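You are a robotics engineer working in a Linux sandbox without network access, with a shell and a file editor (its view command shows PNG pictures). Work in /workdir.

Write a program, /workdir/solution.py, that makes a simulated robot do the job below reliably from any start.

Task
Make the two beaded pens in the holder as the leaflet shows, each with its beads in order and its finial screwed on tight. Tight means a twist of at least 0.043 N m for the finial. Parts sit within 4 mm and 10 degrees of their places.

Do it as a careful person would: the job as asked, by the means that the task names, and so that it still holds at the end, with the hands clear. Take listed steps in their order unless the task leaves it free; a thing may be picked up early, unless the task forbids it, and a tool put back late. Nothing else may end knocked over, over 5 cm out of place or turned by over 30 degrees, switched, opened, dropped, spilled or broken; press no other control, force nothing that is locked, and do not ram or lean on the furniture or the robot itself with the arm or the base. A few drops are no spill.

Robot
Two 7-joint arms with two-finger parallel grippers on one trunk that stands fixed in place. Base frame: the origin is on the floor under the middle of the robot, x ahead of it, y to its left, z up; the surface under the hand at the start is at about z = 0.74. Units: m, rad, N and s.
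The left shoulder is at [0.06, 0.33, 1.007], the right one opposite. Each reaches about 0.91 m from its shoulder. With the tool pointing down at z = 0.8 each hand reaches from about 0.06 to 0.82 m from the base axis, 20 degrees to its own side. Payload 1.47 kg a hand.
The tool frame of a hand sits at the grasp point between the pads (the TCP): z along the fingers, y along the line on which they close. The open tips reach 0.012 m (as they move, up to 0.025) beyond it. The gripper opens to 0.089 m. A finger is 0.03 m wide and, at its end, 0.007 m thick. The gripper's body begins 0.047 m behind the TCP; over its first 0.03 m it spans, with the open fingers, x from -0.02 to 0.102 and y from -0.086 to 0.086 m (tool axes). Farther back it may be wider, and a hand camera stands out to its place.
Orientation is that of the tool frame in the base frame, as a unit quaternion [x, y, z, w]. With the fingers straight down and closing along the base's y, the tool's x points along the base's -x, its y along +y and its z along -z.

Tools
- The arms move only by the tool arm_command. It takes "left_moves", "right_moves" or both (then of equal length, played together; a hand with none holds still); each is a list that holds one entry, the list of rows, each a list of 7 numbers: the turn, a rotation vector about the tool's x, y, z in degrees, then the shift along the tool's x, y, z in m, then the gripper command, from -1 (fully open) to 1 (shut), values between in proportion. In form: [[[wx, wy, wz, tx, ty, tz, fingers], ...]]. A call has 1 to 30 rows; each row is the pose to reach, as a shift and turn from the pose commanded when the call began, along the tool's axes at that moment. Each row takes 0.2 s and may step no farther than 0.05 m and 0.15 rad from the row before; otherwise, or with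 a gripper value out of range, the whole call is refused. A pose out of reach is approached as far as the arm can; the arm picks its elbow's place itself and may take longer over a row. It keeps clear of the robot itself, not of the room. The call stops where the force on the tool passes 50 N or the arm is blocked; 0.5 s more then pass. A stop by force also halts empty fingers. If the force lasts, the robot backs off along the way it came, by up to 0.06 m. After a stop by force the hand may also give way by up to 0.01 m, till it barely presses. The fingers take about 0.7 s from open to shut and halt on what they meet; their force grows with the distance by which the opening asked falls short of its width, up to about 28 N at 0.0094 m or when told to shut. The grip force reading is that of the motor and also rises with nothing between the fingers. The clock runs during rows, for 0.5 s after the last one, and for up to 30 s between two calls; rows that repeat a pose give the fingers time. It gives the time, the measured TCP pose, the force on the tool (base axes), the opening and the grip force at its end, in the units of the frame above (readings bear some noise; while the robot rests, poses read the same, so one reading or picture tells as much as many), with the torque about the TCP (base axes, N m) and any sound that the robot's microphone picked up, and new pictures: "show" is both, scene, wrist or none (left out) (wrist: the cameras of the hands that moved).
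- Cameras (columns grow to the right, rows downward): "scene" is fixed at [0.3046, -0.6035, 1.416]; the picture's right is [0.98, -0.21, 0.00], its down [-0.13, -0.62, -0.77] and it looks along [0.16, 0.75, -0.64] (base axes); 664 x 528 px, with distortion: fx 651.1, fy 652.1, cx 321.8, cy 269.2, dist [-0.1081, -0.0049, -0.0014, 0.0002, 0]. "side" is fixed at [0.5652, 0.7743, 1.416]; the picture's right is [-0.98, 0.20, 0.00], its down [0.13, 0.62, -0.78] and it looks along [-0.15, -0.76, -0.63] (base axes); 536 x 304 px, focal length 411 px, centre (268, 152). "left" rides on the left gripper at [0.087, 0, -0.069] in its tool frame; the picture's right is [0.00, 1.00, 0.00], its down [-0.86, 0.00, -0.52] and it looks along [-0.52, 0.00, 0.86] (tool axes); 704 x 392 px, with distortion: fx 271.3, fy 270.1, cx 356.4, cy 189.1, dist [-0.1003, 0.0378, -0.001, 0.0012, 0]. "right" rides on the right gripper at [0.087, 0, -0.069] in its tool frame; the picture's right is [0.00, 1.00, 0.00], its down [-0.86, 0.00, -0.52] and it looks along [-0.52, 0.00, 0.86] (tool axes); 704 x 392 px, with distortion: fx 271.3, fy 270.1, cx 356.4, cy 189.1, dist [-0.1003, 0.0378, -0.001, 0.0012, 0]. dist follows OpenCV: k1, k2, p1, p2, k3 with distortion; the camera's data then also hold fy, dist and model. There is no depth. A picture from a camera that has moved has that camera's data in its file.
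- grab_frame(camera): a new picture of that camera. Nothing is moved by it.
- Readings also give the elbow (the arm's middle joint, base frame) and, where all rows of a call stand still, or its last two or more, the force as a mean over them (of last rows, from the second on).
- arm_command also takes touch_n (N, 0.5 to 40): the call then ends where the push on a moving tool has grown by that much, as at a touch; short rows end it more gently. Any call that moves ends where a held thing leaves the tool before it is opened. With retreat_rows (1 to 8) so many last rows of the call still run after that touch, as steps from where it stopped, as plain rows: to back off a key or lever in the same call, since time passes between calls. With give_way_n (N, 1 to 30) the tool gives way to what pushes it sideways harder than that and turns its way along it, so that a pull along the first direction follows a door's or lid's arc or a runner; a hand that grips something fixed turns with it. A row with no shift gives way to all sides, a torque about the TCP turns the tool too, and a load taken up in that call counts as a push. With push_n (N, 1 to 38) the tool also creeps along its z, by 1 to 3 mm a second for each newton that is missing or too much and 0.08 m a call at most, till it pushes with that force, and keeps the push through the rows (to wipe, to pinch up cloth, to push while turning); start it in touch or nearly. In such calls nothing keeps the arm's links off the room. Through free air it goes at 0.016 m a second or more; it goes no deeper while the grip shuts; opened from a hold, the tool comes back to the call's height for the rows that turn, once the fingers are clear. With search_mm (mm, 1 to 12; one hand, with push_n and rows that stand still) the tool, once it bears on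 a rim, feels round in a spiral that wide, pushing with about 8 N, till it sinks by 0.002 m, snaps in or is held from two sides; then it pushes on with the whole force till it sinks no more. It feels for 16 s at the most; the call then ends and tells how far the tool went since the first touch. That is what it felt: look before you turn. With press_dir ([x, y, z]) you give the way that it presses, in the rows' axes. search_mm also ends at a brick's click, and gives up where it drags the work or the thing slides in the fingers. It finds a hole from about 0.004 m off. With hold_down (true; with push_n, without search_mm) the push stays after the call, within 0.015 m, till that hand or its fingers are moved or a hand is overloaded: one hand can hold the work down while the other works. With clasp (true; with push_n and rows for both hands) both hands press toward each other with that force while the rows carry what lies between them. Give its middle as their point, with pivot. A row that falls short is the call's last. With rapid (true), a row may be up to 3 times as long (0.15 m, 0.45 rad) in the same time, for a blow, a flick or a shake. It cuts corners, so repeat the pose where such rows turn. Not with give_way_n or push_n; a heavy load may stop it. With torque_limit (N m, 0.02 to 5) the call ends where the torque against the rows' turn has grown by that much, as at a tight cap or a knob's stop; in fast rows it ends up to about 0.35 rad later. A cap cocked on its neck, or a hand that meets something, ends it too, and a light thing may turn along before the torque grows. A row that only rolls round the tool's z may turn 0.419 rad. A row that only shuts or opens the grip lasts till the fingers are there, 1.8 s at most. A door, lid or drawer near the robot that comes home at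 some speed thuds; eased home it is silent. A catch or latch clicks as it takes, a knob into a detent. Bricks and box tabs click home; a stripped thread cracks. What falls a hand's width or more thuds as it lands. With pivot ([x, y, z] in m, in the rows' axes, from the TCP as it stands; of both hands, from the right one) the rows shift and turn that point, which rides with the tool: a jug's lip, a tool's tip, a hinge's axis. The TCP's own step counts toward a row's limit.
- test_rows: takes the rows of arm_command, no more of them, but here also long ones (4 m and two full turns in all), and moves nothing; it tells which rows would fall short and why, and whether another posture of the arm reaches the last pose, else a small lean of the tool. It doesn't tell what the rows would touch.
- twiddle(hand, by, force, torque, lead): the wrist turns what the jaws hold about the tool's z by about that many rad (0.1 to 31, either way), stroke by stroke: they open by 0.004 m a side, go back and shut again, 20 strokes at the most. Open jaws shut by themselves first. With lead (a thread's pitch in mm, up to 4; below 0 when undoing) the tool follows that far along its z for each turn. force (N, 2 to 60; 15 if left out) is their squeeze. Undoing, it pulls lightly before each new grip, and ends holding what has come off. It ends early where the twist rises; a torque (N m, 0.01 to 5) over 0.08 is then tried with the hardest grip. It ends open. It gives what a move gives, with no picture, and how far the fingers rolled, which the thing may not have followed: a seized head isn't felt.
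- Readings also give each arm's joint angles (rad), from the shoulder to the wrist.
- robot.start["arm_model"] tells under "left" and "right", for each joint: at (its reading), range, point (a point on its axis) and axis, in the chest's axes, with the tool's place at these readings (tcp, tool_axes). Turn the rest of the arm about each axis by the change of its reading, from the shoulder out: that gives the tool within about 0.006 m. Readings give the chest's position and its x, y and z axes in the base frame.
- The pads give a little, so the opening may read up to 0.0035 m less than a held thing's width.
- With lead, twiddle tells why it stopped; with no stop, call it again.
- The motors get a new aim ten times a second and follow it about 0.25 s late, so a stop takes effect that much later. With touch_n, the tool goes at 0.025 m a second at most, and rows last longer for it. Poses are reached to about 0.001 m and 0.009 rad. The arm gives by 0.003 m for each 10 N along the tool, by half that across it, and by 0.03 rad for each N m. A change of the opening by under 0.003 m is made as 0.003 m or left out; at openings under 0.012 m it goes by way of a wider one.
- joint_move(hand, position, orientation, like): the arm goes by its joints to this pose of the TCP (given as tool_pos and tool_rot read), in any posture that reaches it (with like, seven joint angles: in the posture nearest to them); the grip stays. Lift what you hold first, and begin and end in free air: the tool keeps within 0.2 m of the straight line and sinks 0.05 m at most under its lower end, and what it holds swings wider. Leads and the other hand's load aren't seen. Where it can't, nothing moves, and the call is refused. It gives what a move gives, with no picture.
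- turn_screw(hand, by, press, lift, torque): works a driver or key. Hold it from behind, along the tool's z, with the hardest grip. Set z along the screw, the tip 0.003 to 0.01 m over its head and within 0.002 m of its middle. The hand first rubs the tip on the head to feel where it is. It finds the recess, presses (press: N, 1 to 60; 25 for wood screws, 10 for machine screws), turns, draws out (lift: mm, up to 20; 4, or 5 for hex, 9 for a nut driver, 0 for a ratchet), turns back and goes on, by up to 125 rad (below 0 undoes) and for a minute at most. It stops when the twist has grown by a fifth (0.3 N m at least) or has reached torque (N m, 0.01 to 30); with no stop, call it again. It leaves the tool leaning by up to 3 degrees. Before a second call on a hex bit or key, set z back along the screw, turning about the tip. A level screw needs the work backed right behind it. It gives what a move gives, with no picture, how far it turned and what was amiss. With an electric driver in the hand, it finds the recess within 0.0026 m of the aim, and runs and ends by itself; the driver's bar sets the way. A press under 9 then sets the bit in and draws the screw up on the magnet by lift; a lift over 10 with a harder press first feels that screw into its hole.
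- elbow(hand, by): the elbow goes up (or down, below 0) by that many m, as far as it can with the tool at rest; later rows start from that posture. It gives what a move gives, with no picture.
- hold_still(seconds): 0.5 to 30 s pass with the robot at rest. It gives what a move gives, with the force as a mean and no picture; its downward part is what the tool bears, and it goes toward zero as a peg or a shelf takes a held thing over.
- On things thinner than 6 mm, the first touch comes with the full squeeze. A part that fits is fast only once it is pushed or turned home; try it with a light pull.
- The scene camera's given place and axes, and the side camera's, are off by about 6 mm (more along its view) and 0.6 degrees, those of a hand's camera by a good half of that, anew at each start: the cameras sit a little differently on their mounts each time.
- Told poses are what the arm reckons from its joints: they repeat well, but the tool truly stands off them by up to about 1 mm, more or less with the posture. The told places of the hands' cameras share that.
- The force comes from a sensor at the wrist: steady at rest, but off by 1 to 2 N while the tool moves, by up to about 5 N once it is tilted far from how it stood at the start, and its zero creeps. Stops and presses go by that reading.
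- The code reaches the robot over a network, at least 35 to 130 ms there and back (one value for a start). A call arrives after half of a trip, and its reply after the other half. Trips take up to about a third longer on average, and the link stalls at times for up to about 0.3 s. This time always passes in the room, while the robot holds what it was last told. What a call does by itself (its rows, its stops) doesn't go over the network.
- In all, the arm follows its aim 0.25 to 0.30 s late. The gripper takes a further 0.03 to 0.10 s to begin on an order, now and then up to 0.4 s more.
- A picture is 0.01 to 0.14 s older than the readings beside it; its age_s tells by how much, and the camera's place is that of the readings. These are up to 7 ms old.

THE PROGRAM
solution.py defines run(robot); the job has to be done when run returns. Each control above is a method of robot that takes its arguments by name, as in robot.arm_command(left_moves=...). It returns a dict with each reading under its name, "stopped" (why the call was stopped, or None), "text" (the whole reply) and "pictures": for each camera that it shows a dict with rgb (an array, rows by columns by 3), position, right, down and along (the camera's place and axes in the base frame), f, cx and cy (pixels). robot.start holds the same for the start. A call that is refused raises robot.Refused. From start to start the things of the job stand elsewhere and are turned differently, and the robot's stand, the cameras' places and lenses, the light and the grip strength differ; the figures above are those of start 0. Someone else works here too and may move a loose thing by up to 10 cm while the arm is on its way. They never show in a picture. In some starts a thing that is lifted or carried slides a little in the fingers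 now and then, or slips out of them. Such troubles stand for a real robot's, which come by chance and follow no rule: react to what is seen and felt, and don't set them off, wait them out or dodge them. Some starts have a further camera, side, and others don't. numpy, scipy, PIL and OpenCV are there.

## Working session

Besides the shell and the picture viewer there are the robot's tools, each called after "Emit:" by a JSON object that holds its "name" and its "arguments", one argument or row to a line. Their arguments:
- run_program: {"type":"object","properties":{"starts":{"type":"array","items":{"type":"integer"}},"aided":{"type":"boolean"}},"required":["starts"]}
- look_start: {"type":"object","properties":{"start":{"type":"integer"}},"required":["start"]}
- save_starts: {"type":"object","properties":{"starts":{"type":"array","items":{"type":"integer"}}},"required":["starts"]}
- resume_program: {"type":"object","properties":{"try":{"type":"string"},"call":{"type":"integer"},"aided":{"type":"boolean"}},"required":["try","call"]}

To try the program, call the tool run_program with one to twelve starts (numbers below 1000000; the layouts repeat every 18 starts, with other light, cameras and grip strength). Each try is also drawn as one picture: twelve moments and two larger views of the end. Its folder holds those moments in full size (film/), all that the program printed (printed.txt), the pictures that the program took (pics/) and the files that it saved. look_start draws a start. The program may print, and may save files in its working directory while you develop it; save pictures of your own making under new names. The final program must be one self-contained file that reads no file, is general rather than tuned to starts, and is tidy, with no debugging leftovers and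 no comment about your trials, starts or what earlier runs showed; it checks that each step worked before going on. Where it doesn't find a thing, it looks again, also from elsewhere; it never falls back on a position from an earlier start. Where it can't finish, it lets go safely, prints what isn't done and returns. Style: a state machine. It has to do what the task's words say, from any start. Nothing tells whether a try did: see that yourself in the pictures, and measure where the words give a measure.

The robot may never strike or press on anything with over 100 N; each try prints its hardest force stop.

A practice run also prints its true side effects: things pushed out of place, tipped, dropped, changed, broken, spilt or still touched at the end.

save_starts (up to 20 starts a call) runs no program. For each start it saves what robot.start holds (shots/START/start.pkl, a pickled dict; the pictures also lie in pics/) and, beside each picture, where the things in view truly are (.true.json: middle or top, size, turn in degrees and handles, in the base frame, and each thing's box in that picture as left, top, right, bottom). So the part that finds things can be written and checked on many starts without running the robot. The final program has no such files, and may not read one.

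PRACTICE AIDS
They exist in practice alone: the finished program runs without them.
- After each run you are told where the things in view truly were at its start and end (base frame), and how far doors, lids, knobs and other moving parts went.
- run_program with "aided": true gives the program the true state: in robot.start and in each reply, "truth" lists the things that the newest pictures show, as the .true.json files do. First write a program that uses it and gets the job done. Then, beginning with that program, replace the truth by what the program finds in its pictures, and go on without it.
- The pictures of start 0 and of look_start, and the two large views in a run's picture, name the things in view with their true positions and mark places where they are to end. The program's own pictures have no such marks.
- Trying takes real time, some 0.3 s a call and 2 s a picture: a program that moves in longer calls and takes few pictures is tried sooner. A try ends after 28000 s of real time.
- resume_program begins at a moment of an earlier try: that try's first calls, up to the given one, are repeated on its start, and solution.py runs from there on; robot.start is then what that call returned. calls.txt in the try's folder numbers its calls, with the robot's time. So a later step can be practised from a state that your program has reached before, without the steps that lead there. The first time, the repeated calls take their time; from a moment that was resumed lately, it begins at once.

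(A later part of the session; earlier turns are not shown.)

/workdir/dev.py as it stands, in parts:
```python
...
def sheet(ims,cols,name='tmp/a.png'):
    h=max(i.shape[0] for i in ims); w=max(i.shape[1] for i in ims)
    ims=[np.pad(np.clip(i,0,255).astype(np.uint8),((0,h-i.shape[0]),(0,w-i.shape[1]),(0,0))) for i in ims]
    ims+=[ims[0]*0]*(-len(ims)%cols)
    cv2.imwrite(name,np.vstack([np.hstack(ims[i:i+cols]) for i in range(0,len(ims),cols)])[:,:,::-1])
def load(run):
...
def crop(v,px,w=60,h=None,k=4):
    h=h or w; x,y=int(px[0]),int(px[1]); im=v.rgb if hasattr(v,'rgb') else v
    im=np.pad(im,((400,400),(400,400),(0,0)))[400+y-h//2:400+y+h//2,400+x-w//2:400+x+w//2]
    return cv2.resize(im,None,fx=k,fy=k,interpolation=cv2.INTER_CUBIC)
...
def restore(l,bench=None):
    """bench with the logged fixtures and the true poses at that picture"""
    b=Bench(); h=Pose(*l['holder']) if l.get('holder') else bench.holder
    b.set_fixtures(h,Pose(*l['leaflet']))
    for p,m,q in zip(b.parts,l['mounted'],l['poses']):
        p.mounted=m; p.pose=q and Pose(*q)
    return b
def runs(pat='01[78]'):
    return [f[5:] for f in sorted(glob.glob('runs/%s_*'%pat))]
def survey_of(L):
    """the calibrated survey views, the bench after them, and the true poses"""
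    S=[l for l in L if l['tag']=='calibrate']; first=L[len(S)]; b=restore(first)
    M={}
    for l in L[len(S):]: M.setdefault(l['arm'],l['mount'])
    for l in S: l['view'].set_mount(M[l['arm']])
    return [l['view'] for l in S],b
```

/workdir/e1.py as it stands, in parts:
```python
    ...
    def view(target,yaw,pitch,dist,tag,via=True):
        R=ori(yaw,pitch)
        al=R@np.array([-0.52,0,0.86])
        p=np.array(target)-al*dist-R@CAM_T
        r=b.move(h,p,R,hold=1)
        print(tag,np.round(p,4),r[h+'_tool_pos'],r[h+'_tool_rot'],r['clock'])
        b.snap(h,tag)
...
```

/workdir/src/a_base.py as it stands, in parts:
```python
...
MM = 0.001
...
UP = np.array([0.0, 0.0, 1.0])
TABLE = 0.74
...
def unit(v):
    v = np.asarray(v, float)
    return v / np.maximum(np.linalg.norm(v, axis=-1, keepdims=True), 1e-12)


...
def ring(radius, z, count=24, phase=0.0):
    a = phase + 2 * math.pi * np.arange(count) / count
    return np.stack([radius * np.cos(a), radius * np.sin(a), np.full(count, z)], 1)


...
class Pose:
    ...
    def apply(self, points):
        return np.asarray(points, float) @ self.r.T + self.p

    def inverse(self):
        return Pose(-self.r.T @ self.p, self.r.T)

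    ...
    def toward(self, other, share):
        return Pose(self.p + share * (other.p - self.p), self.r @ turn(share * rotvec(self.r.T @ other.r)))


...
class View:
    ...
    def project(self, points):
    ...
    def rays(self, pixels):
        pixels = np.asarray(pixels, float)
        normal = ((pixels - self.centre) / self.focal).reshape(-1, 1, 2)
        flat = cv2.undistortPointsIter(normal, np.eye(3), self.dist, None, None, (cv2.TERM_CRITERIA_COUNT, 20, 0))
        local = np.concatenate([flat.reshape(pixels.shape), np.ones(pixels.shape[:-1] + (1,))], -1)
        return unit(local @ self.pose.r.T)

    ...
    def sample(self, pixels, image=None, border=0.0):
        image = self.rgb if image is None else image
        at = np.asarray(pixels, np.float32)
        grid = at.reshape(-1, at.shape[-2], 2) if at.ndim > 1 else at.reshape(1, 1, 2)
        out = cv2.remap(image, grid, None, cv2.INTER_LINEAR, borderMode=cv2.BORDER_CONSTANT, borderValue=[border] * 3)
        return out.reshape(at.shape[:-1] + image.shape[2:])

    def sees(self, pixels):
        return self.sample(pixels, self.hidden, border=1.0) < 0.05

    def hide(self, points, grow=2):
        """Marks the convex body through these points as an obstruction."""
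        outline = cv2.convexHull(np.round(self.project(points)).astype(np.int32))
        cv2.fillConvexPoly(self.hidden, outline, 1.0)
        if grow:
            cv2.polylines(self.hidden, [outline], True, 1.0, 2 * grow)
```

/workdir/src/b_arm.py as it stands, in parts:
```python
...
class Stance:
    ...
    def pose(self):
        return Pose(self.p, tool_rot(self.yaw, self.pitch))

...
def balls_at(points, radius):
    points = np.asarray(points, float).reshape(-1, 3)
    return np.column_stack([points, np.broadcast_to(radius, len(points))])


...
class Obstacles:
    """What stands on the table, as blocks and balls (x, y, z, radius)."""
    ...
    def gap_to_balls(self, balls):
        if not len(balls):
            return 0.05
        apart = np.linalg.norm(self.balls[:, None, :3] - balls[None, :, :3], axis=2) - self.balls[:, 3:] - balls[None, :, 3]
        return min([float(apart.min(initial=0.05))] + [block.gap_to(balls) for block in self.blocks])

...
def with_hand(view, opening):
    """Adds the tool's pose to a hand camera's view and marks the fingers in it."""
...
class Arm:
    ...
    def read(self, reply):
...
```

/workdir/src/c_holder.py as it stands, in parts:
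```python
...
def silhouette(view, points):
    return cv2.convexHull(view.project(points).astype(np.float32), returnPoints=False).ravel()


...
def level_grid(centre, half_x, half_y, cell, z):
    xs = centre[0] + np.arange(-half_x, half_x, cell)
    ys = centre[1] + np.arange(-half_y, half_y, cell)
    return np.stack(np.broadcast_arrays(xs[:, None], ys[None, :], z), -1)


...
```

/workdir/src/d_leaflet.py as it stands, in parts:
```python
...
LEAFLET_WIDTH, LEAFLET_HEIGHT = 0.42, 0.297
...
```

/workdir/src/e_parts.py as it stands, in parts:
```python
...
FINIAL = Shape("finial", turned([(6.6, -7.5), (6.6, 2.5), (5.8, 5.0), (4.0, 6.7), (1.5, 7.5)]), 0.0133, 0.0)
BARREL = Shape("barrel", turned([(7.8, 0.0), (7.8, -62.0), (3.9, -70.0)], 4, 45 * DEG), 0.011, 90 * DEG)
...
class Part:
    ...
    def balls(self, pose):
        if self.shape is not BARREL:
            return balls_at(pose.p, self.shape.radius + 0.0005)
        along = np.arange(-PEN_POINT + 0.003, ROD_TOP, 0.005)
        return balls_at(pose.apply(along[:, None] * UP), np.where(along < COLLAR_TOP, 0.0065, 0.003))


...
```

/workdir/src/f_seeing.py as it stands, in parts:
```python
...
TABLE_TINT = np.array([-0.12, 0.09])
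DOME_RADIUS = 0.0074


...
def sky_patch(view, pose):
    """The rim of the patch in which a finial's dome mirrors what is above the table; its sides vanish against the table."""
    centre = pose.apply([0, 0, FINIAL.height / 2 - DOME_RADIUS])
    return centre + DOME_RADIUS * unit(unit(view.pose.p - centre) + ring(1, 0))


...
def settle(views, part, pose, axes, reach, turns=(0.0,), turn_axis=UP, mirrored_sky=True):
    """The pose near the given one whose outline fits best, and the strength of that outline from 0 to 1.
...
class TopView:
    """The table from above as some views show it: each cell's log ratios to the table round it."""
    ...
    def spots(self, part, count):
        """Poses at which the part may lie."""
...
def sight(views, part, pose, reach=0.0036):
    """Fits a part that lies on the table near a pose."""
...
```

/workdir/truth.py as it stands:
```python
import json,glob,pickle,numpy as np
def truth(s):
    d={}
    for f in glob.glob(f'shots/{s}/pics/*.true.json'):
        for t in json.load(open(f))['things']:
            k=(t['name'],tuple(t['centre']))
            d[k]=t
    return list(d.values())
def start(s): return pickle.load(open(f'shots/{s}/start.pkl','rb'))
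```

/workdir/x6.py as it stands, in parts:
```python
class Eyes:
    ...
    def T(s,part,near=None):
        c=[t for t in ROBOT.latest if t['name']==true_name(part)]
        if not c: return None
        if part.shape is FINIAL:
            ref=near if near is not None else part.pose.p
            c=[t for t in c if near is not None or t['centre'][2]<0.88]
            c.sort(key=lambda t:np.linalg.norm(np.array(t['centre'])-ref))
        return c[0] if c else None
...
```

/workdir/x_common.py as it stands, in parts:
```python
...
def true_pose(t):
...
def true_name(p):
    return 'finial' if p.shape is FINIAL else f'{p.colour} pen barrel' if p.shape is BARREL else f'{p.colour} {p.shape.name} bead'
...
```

View /workdir/tmp/a.png

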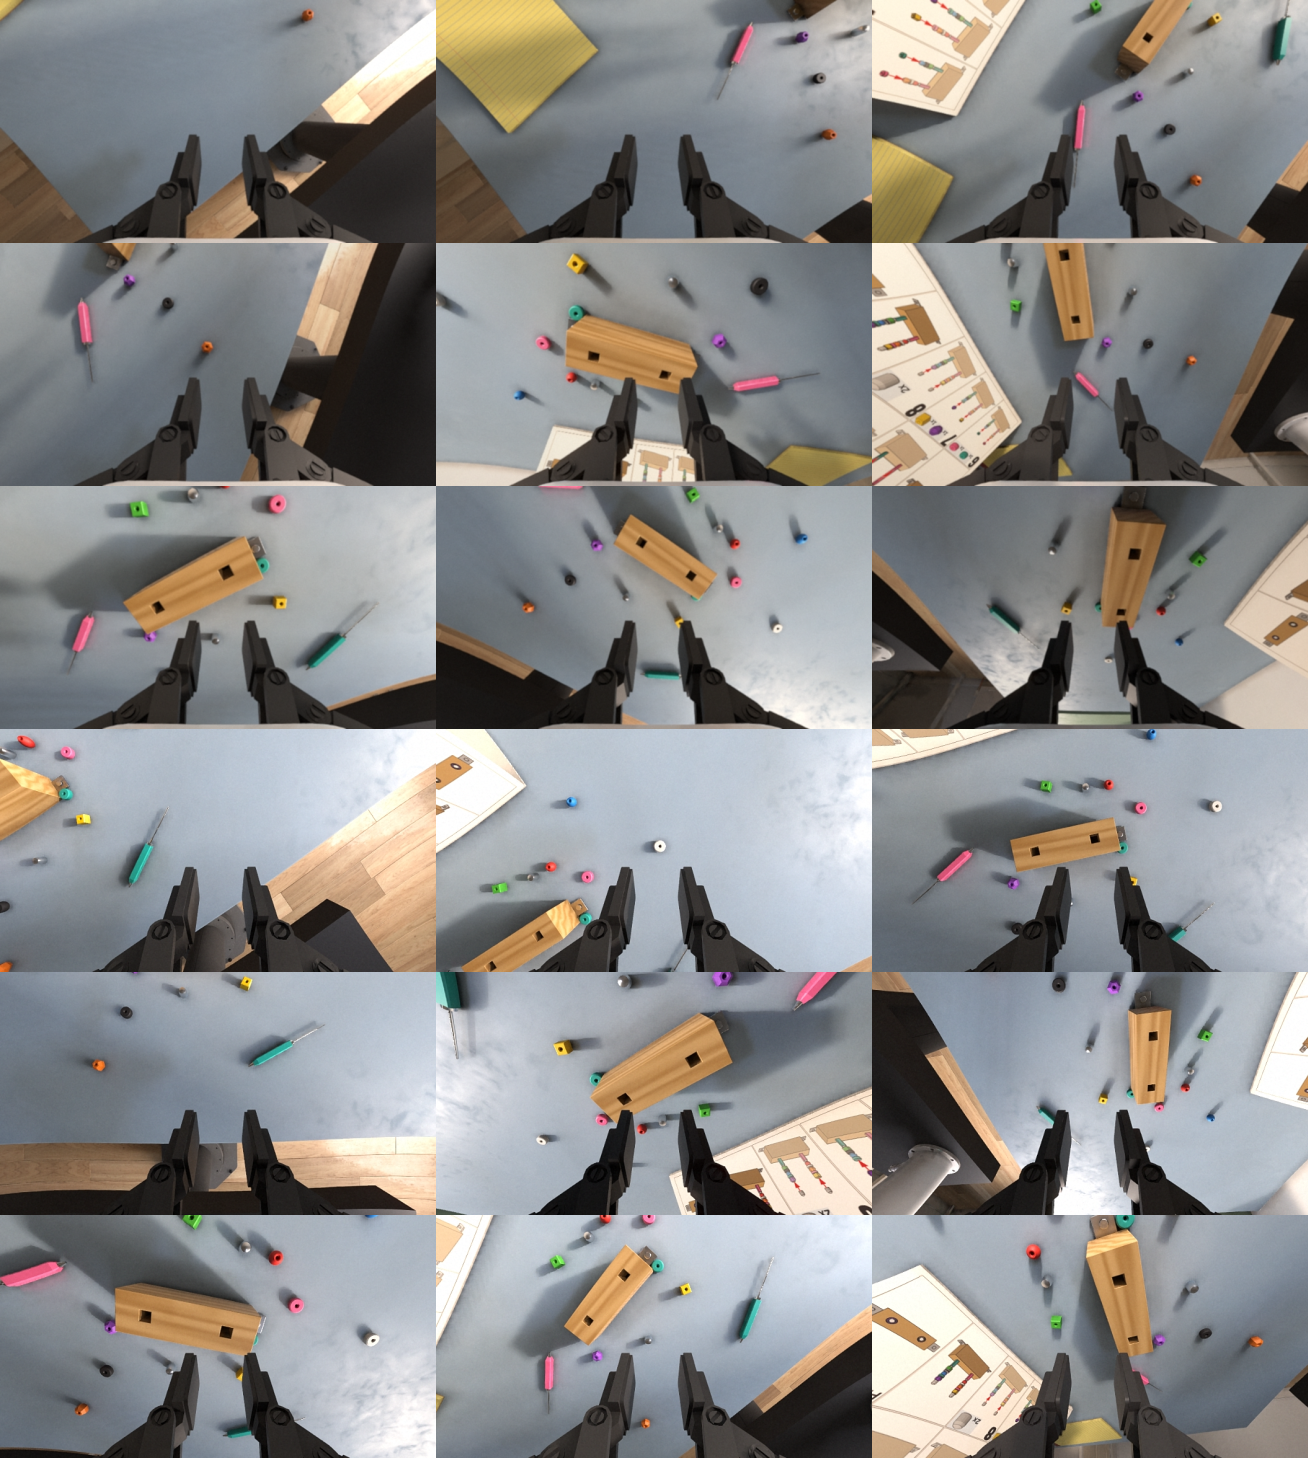

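View /workdir/tmp/b.png

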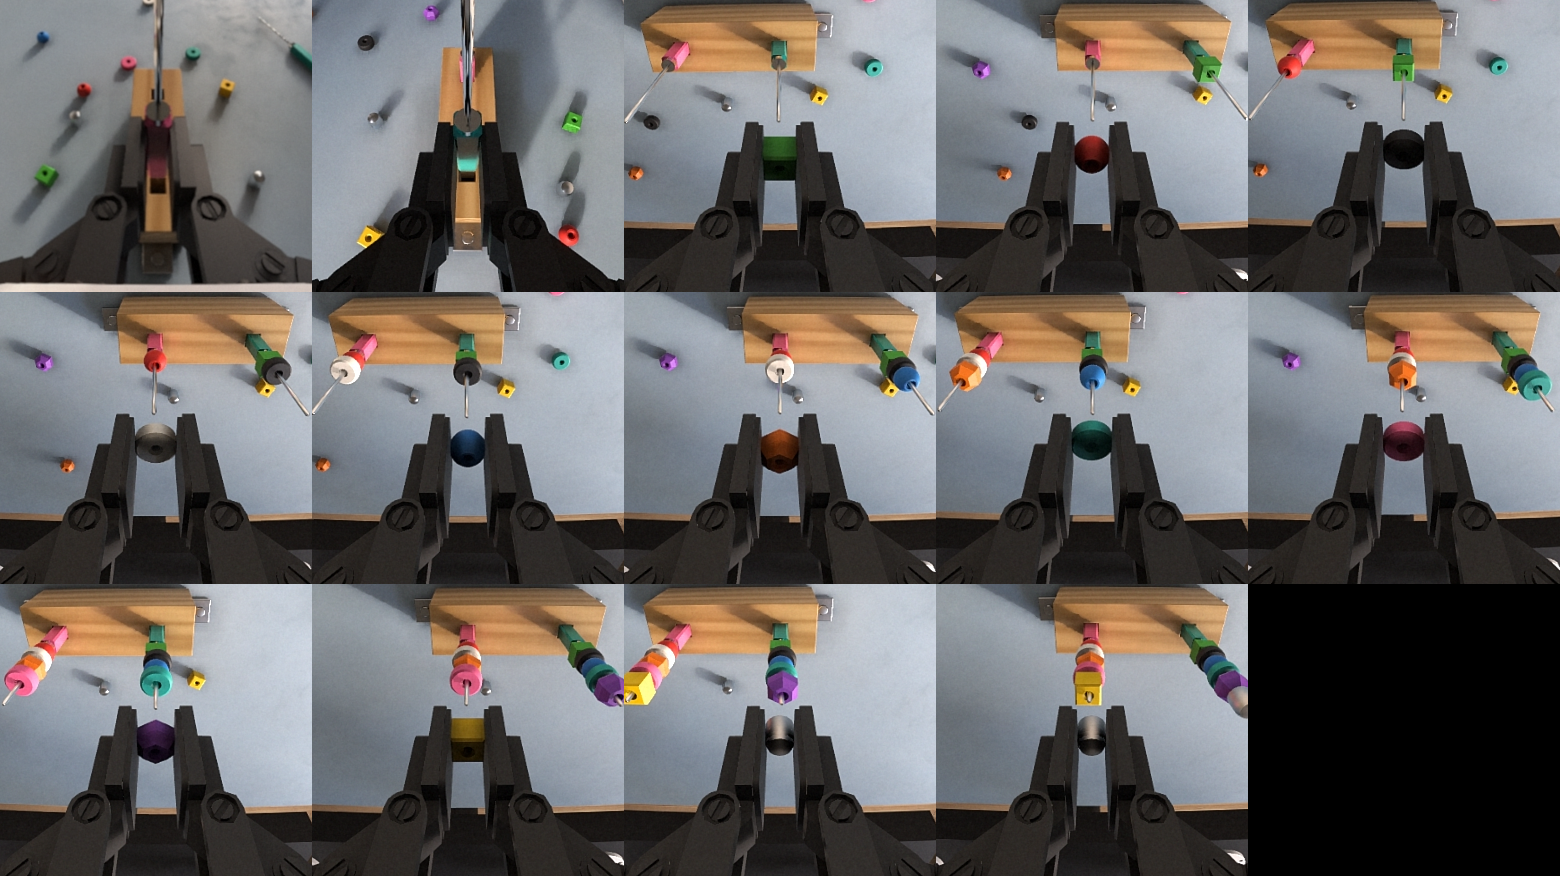

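```bash
cd /workdir && cat >> dev.py <<'E'
def tpose(l,part,near):
    c=[t for t in l['truth'] if t['name']==true_name(part)]
    c.sort(key=lambda t:np.linalg.norm(np.array(t['centre'])-near))
    return true_pose(c[0]) if c else None
def overlay(v,centre,sets,w=50,k=5,h=None):
    """crop round a 3d point with convex outlines of point sets"""
    h=h or w; px=v.project(centre); im=np.clip(crop(v,px,w,h,k),0,255).astype(np.uint8).copy()
    o=np.array([int(px[0])-w//2,int(px[1])-h//2])
    for pts,col in sets:
        q=v.project(pts); q=q[silhouette(v,pts)] if len(pts)>2 else q
        cv2.polylines(im,[np.round(((q-o+0.5)*k-0.5)*8).astype(np.int32)],True,col,1,cv2.LINE_AA,3)
    return im
E
cat > t8.py <<'E'
from dev import *
ims=[]
for r in runs():
    for l in load(r):
        if l['tag'] not in('locate','pick'): continue
        b=restore(l); p=b.parts[l['part']]; v=l['view']; T=tpose(l,p,p.pose.p)
        if p.shape is FINIAL and p.side=='right':
            ims.append(overlay(v,T.p,[],36,5))
            ims.append(overlay(v,T.p,[(T.apply(FINIAL.points),(0,255,0)),(sky_patch(v,T),(255,0,0))],36,5))
sheet(ims[:48],8)
E
python t8.py
```

```text
(no output)
```

View /workdir/tmp/a.png

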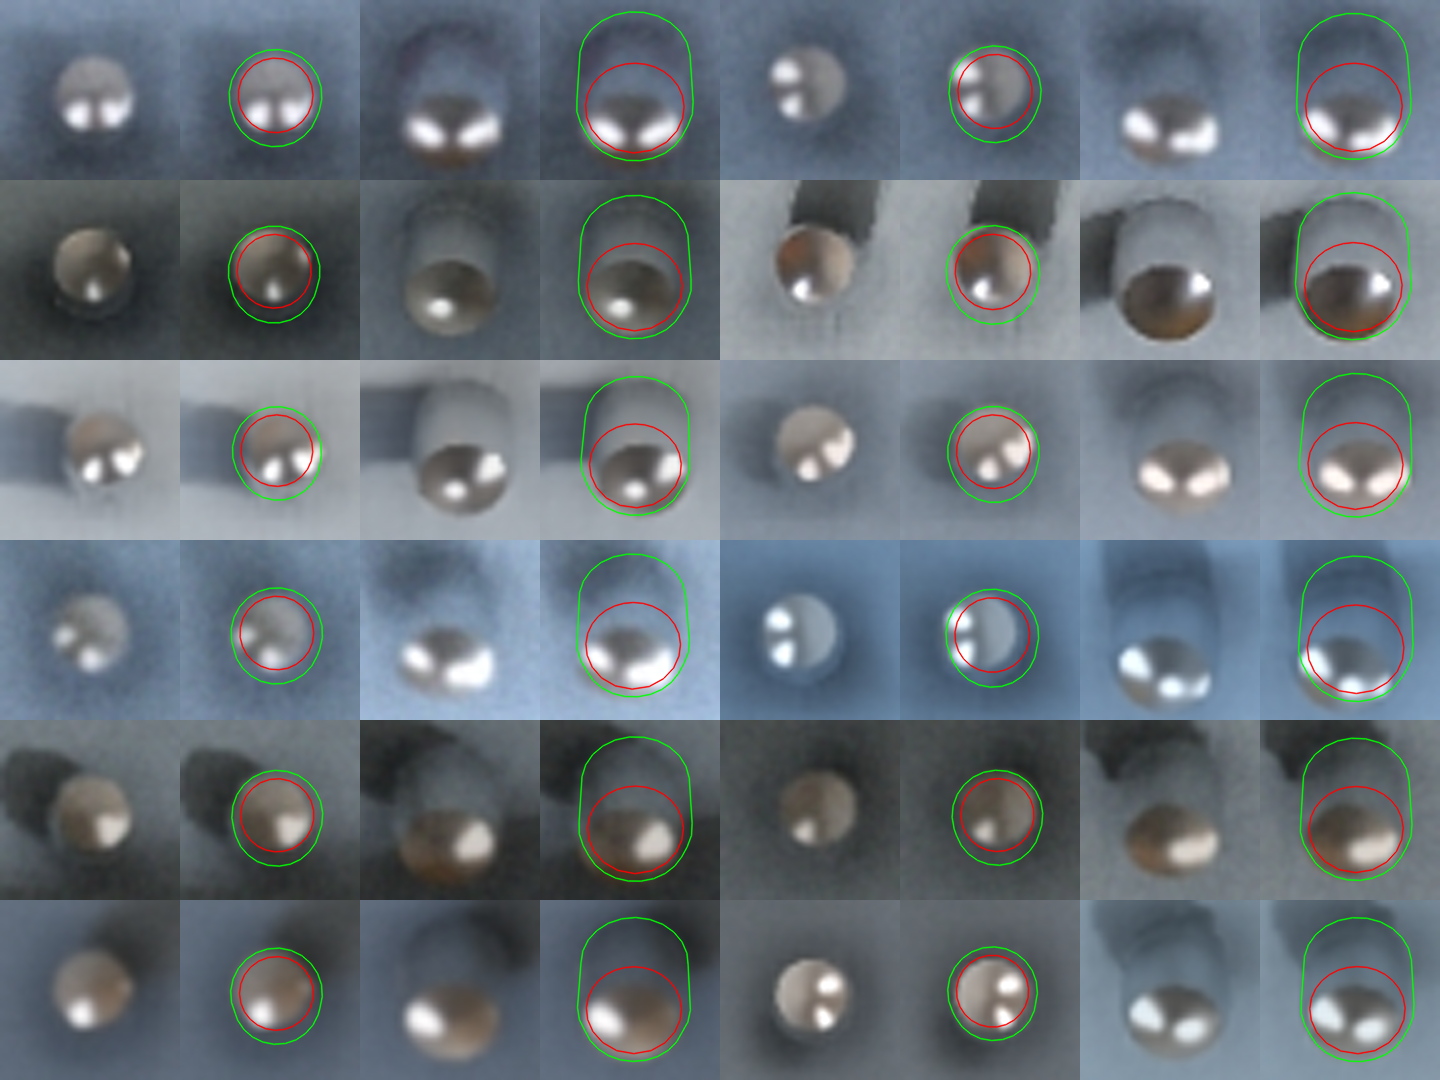

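```bash
cd /workdir && cat > t8.py <<'E'
from dev import *
D=[]; P=[]
for r in runs():
    for l in load(r):
        if l['tag'] not in('locate','pick'): continue
        b=restore(l); p=b.parts[l['part']]; v=l['view']; T=tpose(l,p,p.pose.p)
        if p.shape is FINIAL: D.append((l['tag'],v,p,T))
        if p.shape is BARREL: P.append((l['tag'],v,p,T))
def mk(a,c,top):
    def sp(view,pose):
        n=unit(unit(view.pose.p-pose.p)+ring(1,0)); ax=np.array([a,a,c])*MM
        return pose.apply([0,0,(top-c)*MM])+ax*unit(n*ax)
    return sp
for a,c,top in [(6.5,5,7.5),(6.5,4,7.5),(6.5,3,7.5),(6.2,4,7.5),(6.5,4,8.3),(6.8,5,8.3),(7.0,6.5,9)]:
    sky_patch=mk(a,c,top); R={}
    for tag,v,p,T in D:
        q,s=settle([v],p,T,np.eye(3)[:2],0.0036); R.setdefault(tag,[]).append((*(v.tool.r.T@(q.p-T.p)*1000)[:2],s))
    print(a,c,top,[(k,np.round(np.mean(x,0),2).tolist(),np.round(np.std(x,0)[:2],2).tolist()) for k,x in R.items()])
ims=[overlay(v,T.apply([0,0,-0.025]),[(T.apply(BARREL.points),(0,255,0))],130,3) for tag,v,p,T in P[:12]]
sheet(ims,4)
E
python t8.py
```

```text
6.5 5 7.5 [('locate', [0.35, -0.1, 0.7], [0.66, 0.76]), ('pick', [-2.32, -0.02, 0.63], [0.77, 0.76])]
6.5 4 7.5 [('locate', [0.35, -0.1, 0.7], [0.66, 0.76]), ('pick', [-2.32, -0.02, 0.63], [0.77, 0.76])]
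6.5 3 7.5 [('locate', [0.35, -0.1, 0.7], [0.66, 0.76]), ('pick', [-2.32, -0.02, 0.63], [0.77, 0.76])]
6.2 4 7.5 [('locate', [0.35, -0.1, 0.7], [0.66, 0.76]), ('pick', [-2.32, -0.02, 0.63], [0.77, 0.76])]
6.5 4 8.3 [('locate', [0.35, -0.1, 0.7], [0.66, 0.76]), ('pick', [-2.32, -0.02, 0.63], [0.77, 0.76])]
6.8 5 8.3 [('locate', [0.35, -0.1, 0.7], [0.66, 0.76]), ('pick', [-2.32, -0.02, 0.63], [0.77, 0.76])]
7.0 6.5 9 [('locate', [0.35, -0.1, 0.7], [0.66, 0.76]), ('pick', [-2.32, -0.02, 0.63], [0.77, 0.76])]
```

View /workdir/tmp/a.png

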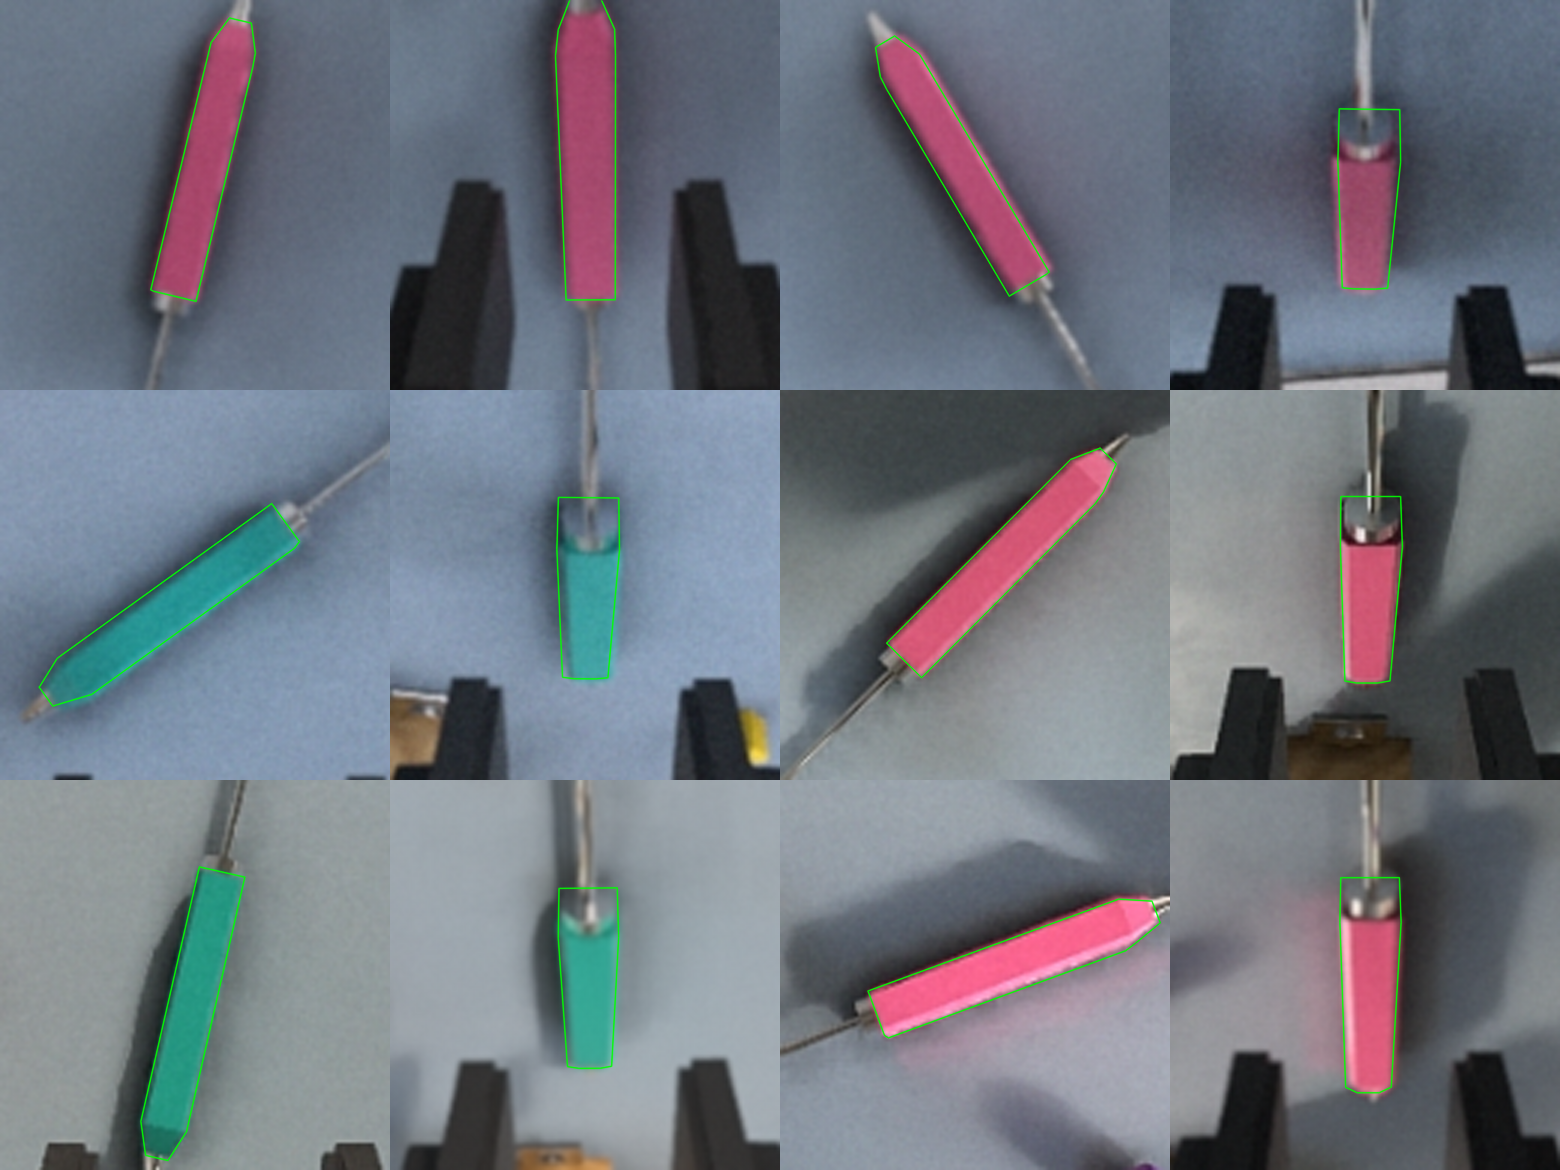

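```bash
cd /workdir && sed -i 's/    sky_patch=mk(a,c,top)/    import dev; dev.sky_patch=mk(a,c,top)/' t8.py && python t8.py
```

```text
6.5 5 7.5 [('locate', [0.26, -0.09, 0.69], [0.64, 0.74]), ('pick', [-1.58, -0.0, 0.66], [0.71, 0.77])]
6.5 4 7.5 [('locate', [0.29, -0.11, 0.69], [0.66, 0.73]), ('pick', [-1.43, -0.03, 0.64], [0.75, 0.78])]
6.5 3 7.5 [('locate', [0.23, -0.16, 0.66], [0.67, 0.7]), ('pick', [-1.19, -0.05, 0.6], [0.79, 0.82])]
6.2 4 7.5 [('locate', [0.22, -0.1, 0.69], [0.65, 0.75]), ('pick', [-1.25, 0.02, 0.66], [0.76, 0.78])]
6.5 4 8.3 [('locate', [0.22, -0.1, 0.69], [0.67, 0.72]), ('pick', [-0.9, -0.03, 0.64], [0.72, 0.79])]
6.8 5 8.3 [('locate', [0.27, -0.1, 0.69], [0.66, 0.73]), ('pick', [-1.23, -0.02, 0.63], [0.71, 0.78])]
7.0 6.5 9 [('locate', [0.17, -0.09, 0.69], [0.65, 0.75]), ('pick', [-1.0, -0.01, 0.64], [0.72, 0.76])]
```

```bash
cd /workdir && sed -i 's/^for a,c,top in .*/for a,c,top in [(6.0,4.5,7.5),(6.0,4.5,8.5),(6.2,4.5,9),(6.2,5,9.5),(6.0,5,9),(5.8,4,8),(6.2,6,10)]:/' t8.py && python t8.py; python - <<'E'
from truth import *
for t in truth(0): print(t)
E
```

```text
6.0 4.5 7.5 [('locate', [0.18, -0.03, 0.65], [0.68, 0.81]), ('pick', [-1.15, -0.03, 0.64], [0.78, 0.81])]
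6.0 4.5 8.5 [('locate', [0.07, -0.04, 0.66], [0.68, 0.81]), ('pick', [-0.49, -0.02, 0.64], [0.76, 0.8])]
6.2 4.5 9 [('locate', [0.07, -0.05, 0.69], [0.65, 0.79]), ('pick', [-0.33, 0.02, 0.66], [0.75, 0.8])]
6.2 5 9.5 [('locate', [-0.01, -0.04, 0.67], [0.67, 0.81]), ('pick', [-0.02, 0.02, 0.65], [0.75, 0.81])]
6.0 5 9 [('locate', [0.13, -0.04, 0.62], [0.85, 0.92]), ('pick', [-0.19, -0.05, 0.63], [0.75, 0.85])]
5.8 4 8 [('locate', [0.1, -0.04, 0.65], [0.69, 0.8]), ('pick', [-0.6, -0.03, 0.64], [0.74, 0.8])]
6.2 6 10 [('locate', [0.16, -0.11, 0.59], [1.02, 0.78]), ('pick', [0.29, -0.07, 0.62], [0.76, 0.87])]
{'name': 'pink pen barrel', 'centre': [0.42, 0.194, 0.745], 'size': [0.011, 0.011, 0.147], 'yaw': -129.0, 'tilt': 90, 'foot_top_z': [0.74, 0.751], 'box': [187, 70, 292, 145]}
{'name': 'red round bead', 'centre': [0.463, 0.089, 0.747], 'size': [0.015, 0.016, 0.014], 'yaw': 17.0, 'tilt': 0, 'foot_top_z': [0.74, 0.754], 'box': [168, 137, 182, 149]}
{'name': 'white disc bead', 'centre': [0.617, -0.054, 0.744], 'size': [0.018, 0.019, 0.008], 'yaw': 9.0, 'tilt': 0, 'foot_top_z': [0.74, 0.748], 'box': [121, 223, 135, 233]}
{'name': 'orange hexagon bead', 'centre': [0.476, 0.327, 0.747], 'size': [0.016, 0.019, 0.015], 'yaw': -93.0, 'tilt': 0, 'foot_top_z': [0.74, 0.755], 'box': [341, 143, 354, 158]}
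{'name': 'pink disc bead', 'centre': [0.424, -0.124, 0.744], 'size': [0.018, 0.019, 0.008], 'yaw': 143.0, 'tilt': 0, 'foot_top_z': [0.74, 0.748], 'box': [-7, 107, 20, 123]}
{'name': 'yellow cube bead', 'centre': [0.696, -0.148, 0.747], 'size': [0.02, 0.02, 0.014], 'yaw': 20.0, 'tilt': 0, 'foot_top_z': [0.74, 0.754], 'box': [91, 255, 105, 267]}
{'name': 'teal pen barrel', 'centre': [0.533, -0.096, 0.745], 'size': [0.011, 0.011, 0.147], 'yaw': 65.0, 'tilt': 90, 'foot_top_z': [0.74, 0.751], 'box': [19, 168, 93, 196]}
{'name': 'green cube bead', 'centre': [0.427, 0.01, 0.747], 'size': [0.02, 0.02, 0.014], 'yaw': 23.0, 'tilt': 0, 'foot_top_z': [0.74, 0.754], 'box': [100, 111, 119, 127]}
{'name': 'black disc bead', 'centre': [0.62, -0.012, 0.744], 'size': [0.018, 0.019, 0.008], 'yaw': 34.0, 'tilt': 0, 'foot_top_z': [0.74, 0.748], 'box': [145, 224, 158, 235]}
{'name': 'blue round bead', 'centre': [0.546, 0.196, 0.747], 'size': [0.015, 0.016, 0.014], 'yaw': 90.0, 'tilt': 0, 'foot_top_z': [0.74, 0.754], 'box': [255, 189, 266, 200]}
{'name': 'teal disc bead', 'centre': [0.361, 0.082, 0.744], 'size': [0.018, 0.019, 0.008], 'yaw': -134.0, 'tilt': 0, 'foot_top_z': [0.74, 0.748], 'box': [134, 55, 154, 73]}
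{'name': 'purple hexagon bead', 'centre': [0.377, 0.036, 0.747], 'size': [0.016, 0.019, 0.015], 'yaw': -165.0, 'tilt': 0, 'foot_top_z': [0.74, 0.755], 'box': [101, 70, 121, 87]}
{'name': 'finial', 'centre': [0.5, 0.188, 0.748], 'size': [0.013, 0.013, 0.015], 'yaw': 13.0, 'tilt': 0, 'foot_top_z': [0.74, 0.755], 'box': [244, 161, 255, 172]}
{'name': 'finial', 'centre': [0.658, -0.033, 0.748], 'size': [0.013, 0.013, 0.015], 'yaw': -125.0, 'tilt': 0, 'foot_top_z': [0.74, 0.755], 'box': [143, 242, 154, 252]}
{'name': 'leaflet', 'centre': [0.802, 0.167, 0.873], 'size': [0.42, 0.193, 0.265], 'yaw': -85.0, 'tilt': 0, 'foot_top_z': [0.74, 1.005], 'box': [136, 256, 384, 397]}
```

```bash
cd /workdir && python - <<'E'
import re
s=open('src/f_seeing.py').read()
s=s.replace("DOME_RADIUS = 0.0074\n","DOME, DOME_RISE = np.array([0.0062, 0.0062, 0.0046]), 0.0047\n")
s=s.replace("""    centre = pose.apply([0, 0, FINIAL.height / 2 - DOME_RADIUS])
    return centre + DOME_RADIUS * unit(unit(view.pose.p - centre) + ring(1, 0))
""","""    normals = unit(view.pose.p - pose.p) + ring(1, 0)
    return pose.p + DOME_RISE * UP + DOME * unit(normals * DOME)
""")
open('src/f_seeing.py','w').write(s)
E
cat > t9.py <<'E'
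from dev import *
def mask(view,b):
    view.hide(b.fixtures[0].corners,1)
    h,w=view.hidden.shape
    px=np.stack(np.meshgrid(np.arange(1.5,w,4),np.arange(1.5,h,4)),-1)
    board=b.fixtures[-1]
    eye=board.pose.inverse().apply(view.pose.p); rays=view.rays(px)@board.pose.r
    t=-eye[0]/rays[...,0]; hit=eye+rays*t[...,None]
    on=(t>0)&(np.abs(hit[...,1])<LEAFLET_WIDTH/2+0.005)&(hit[...,2]>-0.002)&(hit[...,2]<LEAFLET_HEIGHT+0.01)
    view.hidden=np.maximum(view.hidden,cv2.resize(on.astype(np.float32),(w,h)))
if __name__=='__main__':
  ims=[]
  for r in runs():
    L=load(r); V,b=survey_of(L)
    for v in V: mask(v,b)
    g=level_grid([0.57,-0.04],0.36,0.56,0.002,TABLE+0.009); acc=0; W=0
    for v in V:
        px=v.project(g); toward=v.pose.p-g; d=np.linalg.norm(toward,axis=2); st=toward[...,2]/d
        w=(v.sees(px)&(st>0.5)&(toward@v.pose.r[:,2]<-0.4*d))*(0.25*st/d)**2
        acc=acc+v.sample(px)*w[...,None]; W=W+w
    im=acc/(W[...,None]+1e-3); ims.append(im[::-1,::-1])
  sheet(ims[:9],3)
E
python t9.py
```

```text
(no output)
```

View /workdir/tmp/a.png

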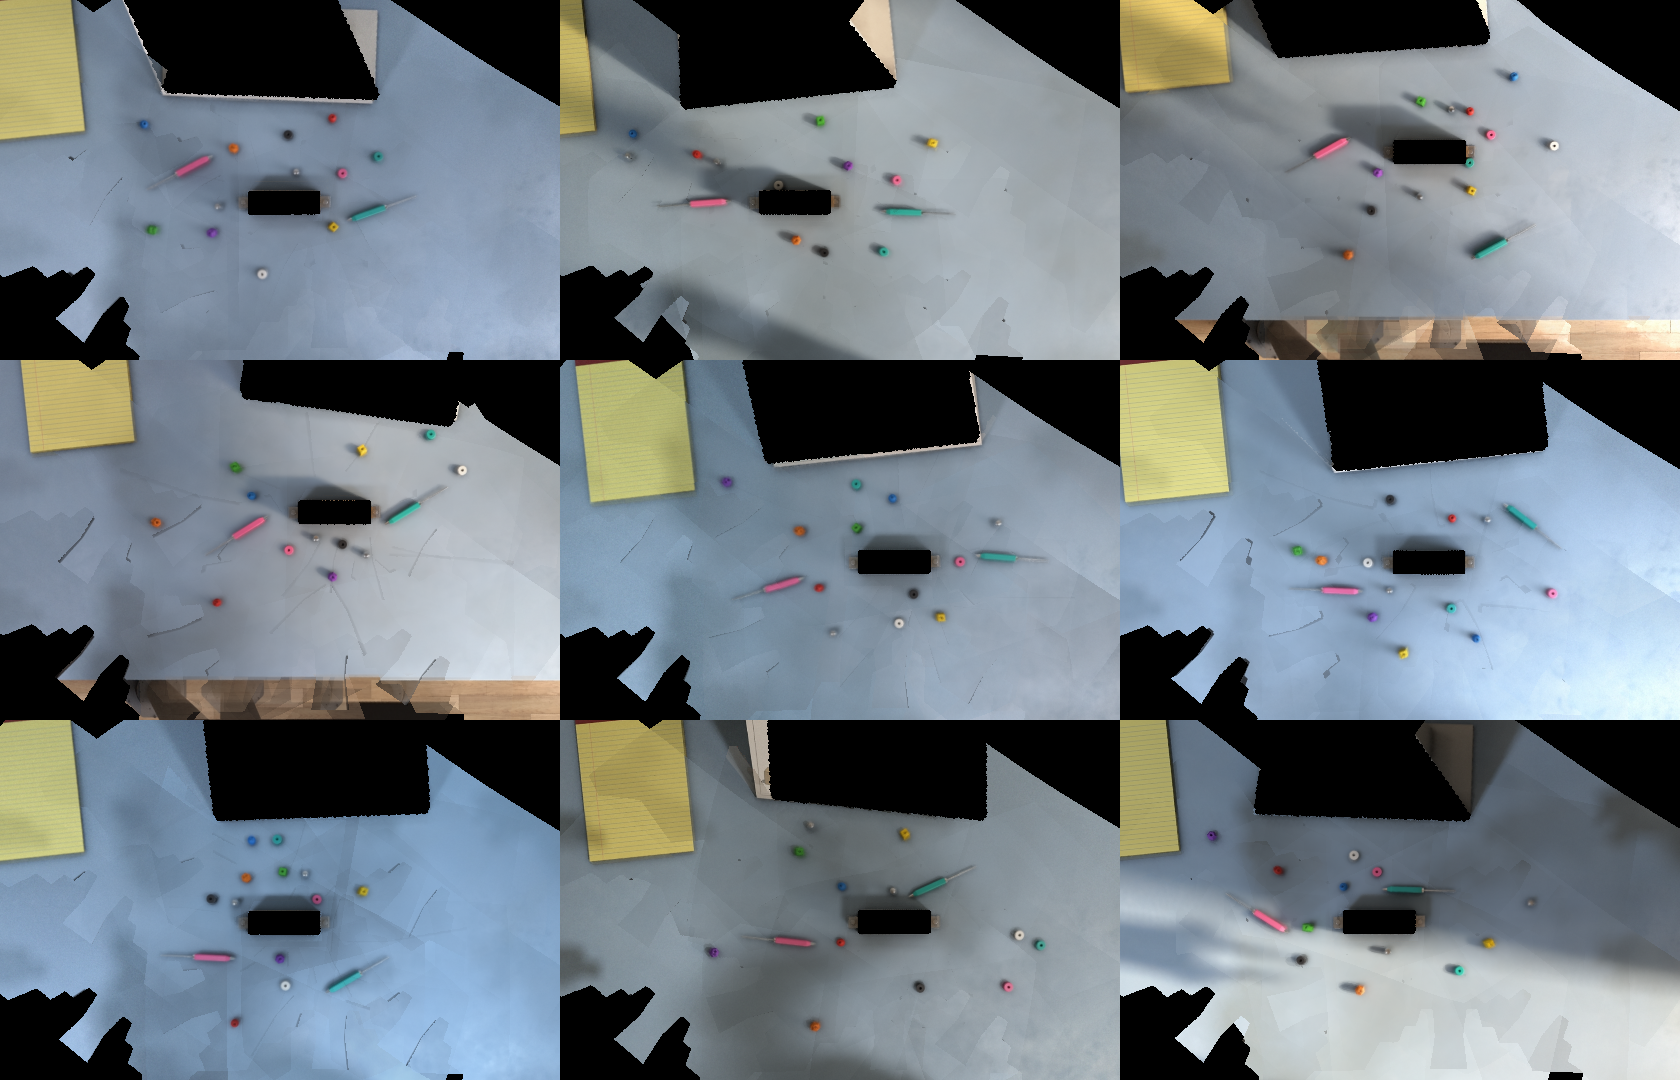

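```bash
cd /workdir && cat > t10.py <<'E'
from t9 import *
import dev
R={}
for r in runs():
    L=load(r); V,b=survey_of(L)
    for v in V:
        v.hidden[:]=0; with_hand(v,0.032); mask(v,b)
    t0=time.process_time(); top=TopView(V,[0.56,-0.04],0.3,0.5,TABLE); t1=time.process_time()
    for p in b.parts:
        others=[q for q in b.parts if q.colour==p.colour and q.shape is p.shape]
        S=[sight(V,p,pose) for pose in top.spots(p,2 if p.shape is BARREL else 6)]
        good=[s for s in S if np.linalg.norm(s.pose.p-p.pose.p)<0.004]
        bad=[s for s in S if all(np.linalg.norm(s.pose.p-q.pose.p)>0.004 for q in others)]
        def near(s):
            c=s.pose.apply(p.shape.points.mean(0))[None]
            d=[(Obstacles([],[q.balls(q.pose)]).gap_to_balls(balls_at(c,0)),q.colour+q.shape.name) for q in b.parts]
            return min(d)[1] if min(d)[0]<0.003 else ('bracket' if np.linalg.norm((c[0]-b.holder.p)[:2])<0.1 and abs(c[0,0]-b.holder.p[0])<0.015 else '')
        g=max(good,key=lambda s:s.score) if good else None
        free=[s for s in bad if not near(s)]; occ=[s for s in bad if near(s)]
        f=max([s.score for s in free],default=0); o=max(occ,key=lambda s:s.score) if occ else None
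        R.setdefault(p.colour+' '+p.shape.name,[]).append((g.score if g else 0,f,o.score if o else 0,S.index(g) if g else 9))
        if g is None or g.score<1.5*max(f,o.score if o else 0): print(r,p,g and np.round([g.outline,g.colour,g.mark],2),'free',round(f,2),'occ',o and (near(o),np.round([o.outline,o.colour,o.mark],2)))
    print(r,round(t1-t0,1),round(time.process_time()-t1,1))
for k,x in R.items():
    x=np.array(x); print(k,'true min',x[:,0].min().round(2),'free max',x[:,1].max().round(2),'occ max',x[:,2].max().round(2),'rank',x[:,3].max())
E
python t10.py
```

```text
017_start1 pink barrel (left pen) [0.8  1.   0.68] free 0.01 occ ('pinkbarrel', array([0.78, 1.  , 0.42]))Traceback (most recent call last):
  File "/workdir/t10.py", line 21, in <module>
    R.setdefault(p.colour+' '+p.shape.name,[]).append((g.score if g else 0,f,o.score if o else 0,S.index(g) if g else 9))
                                                                                                 ~~~~~~~^^^
  File "<string>", line 14, in __eq__
  File "<string>", line 12, in __eq__
ValueError: The truth value of an array with more than one element is ambiguous. Use a.any() or a.all()
```

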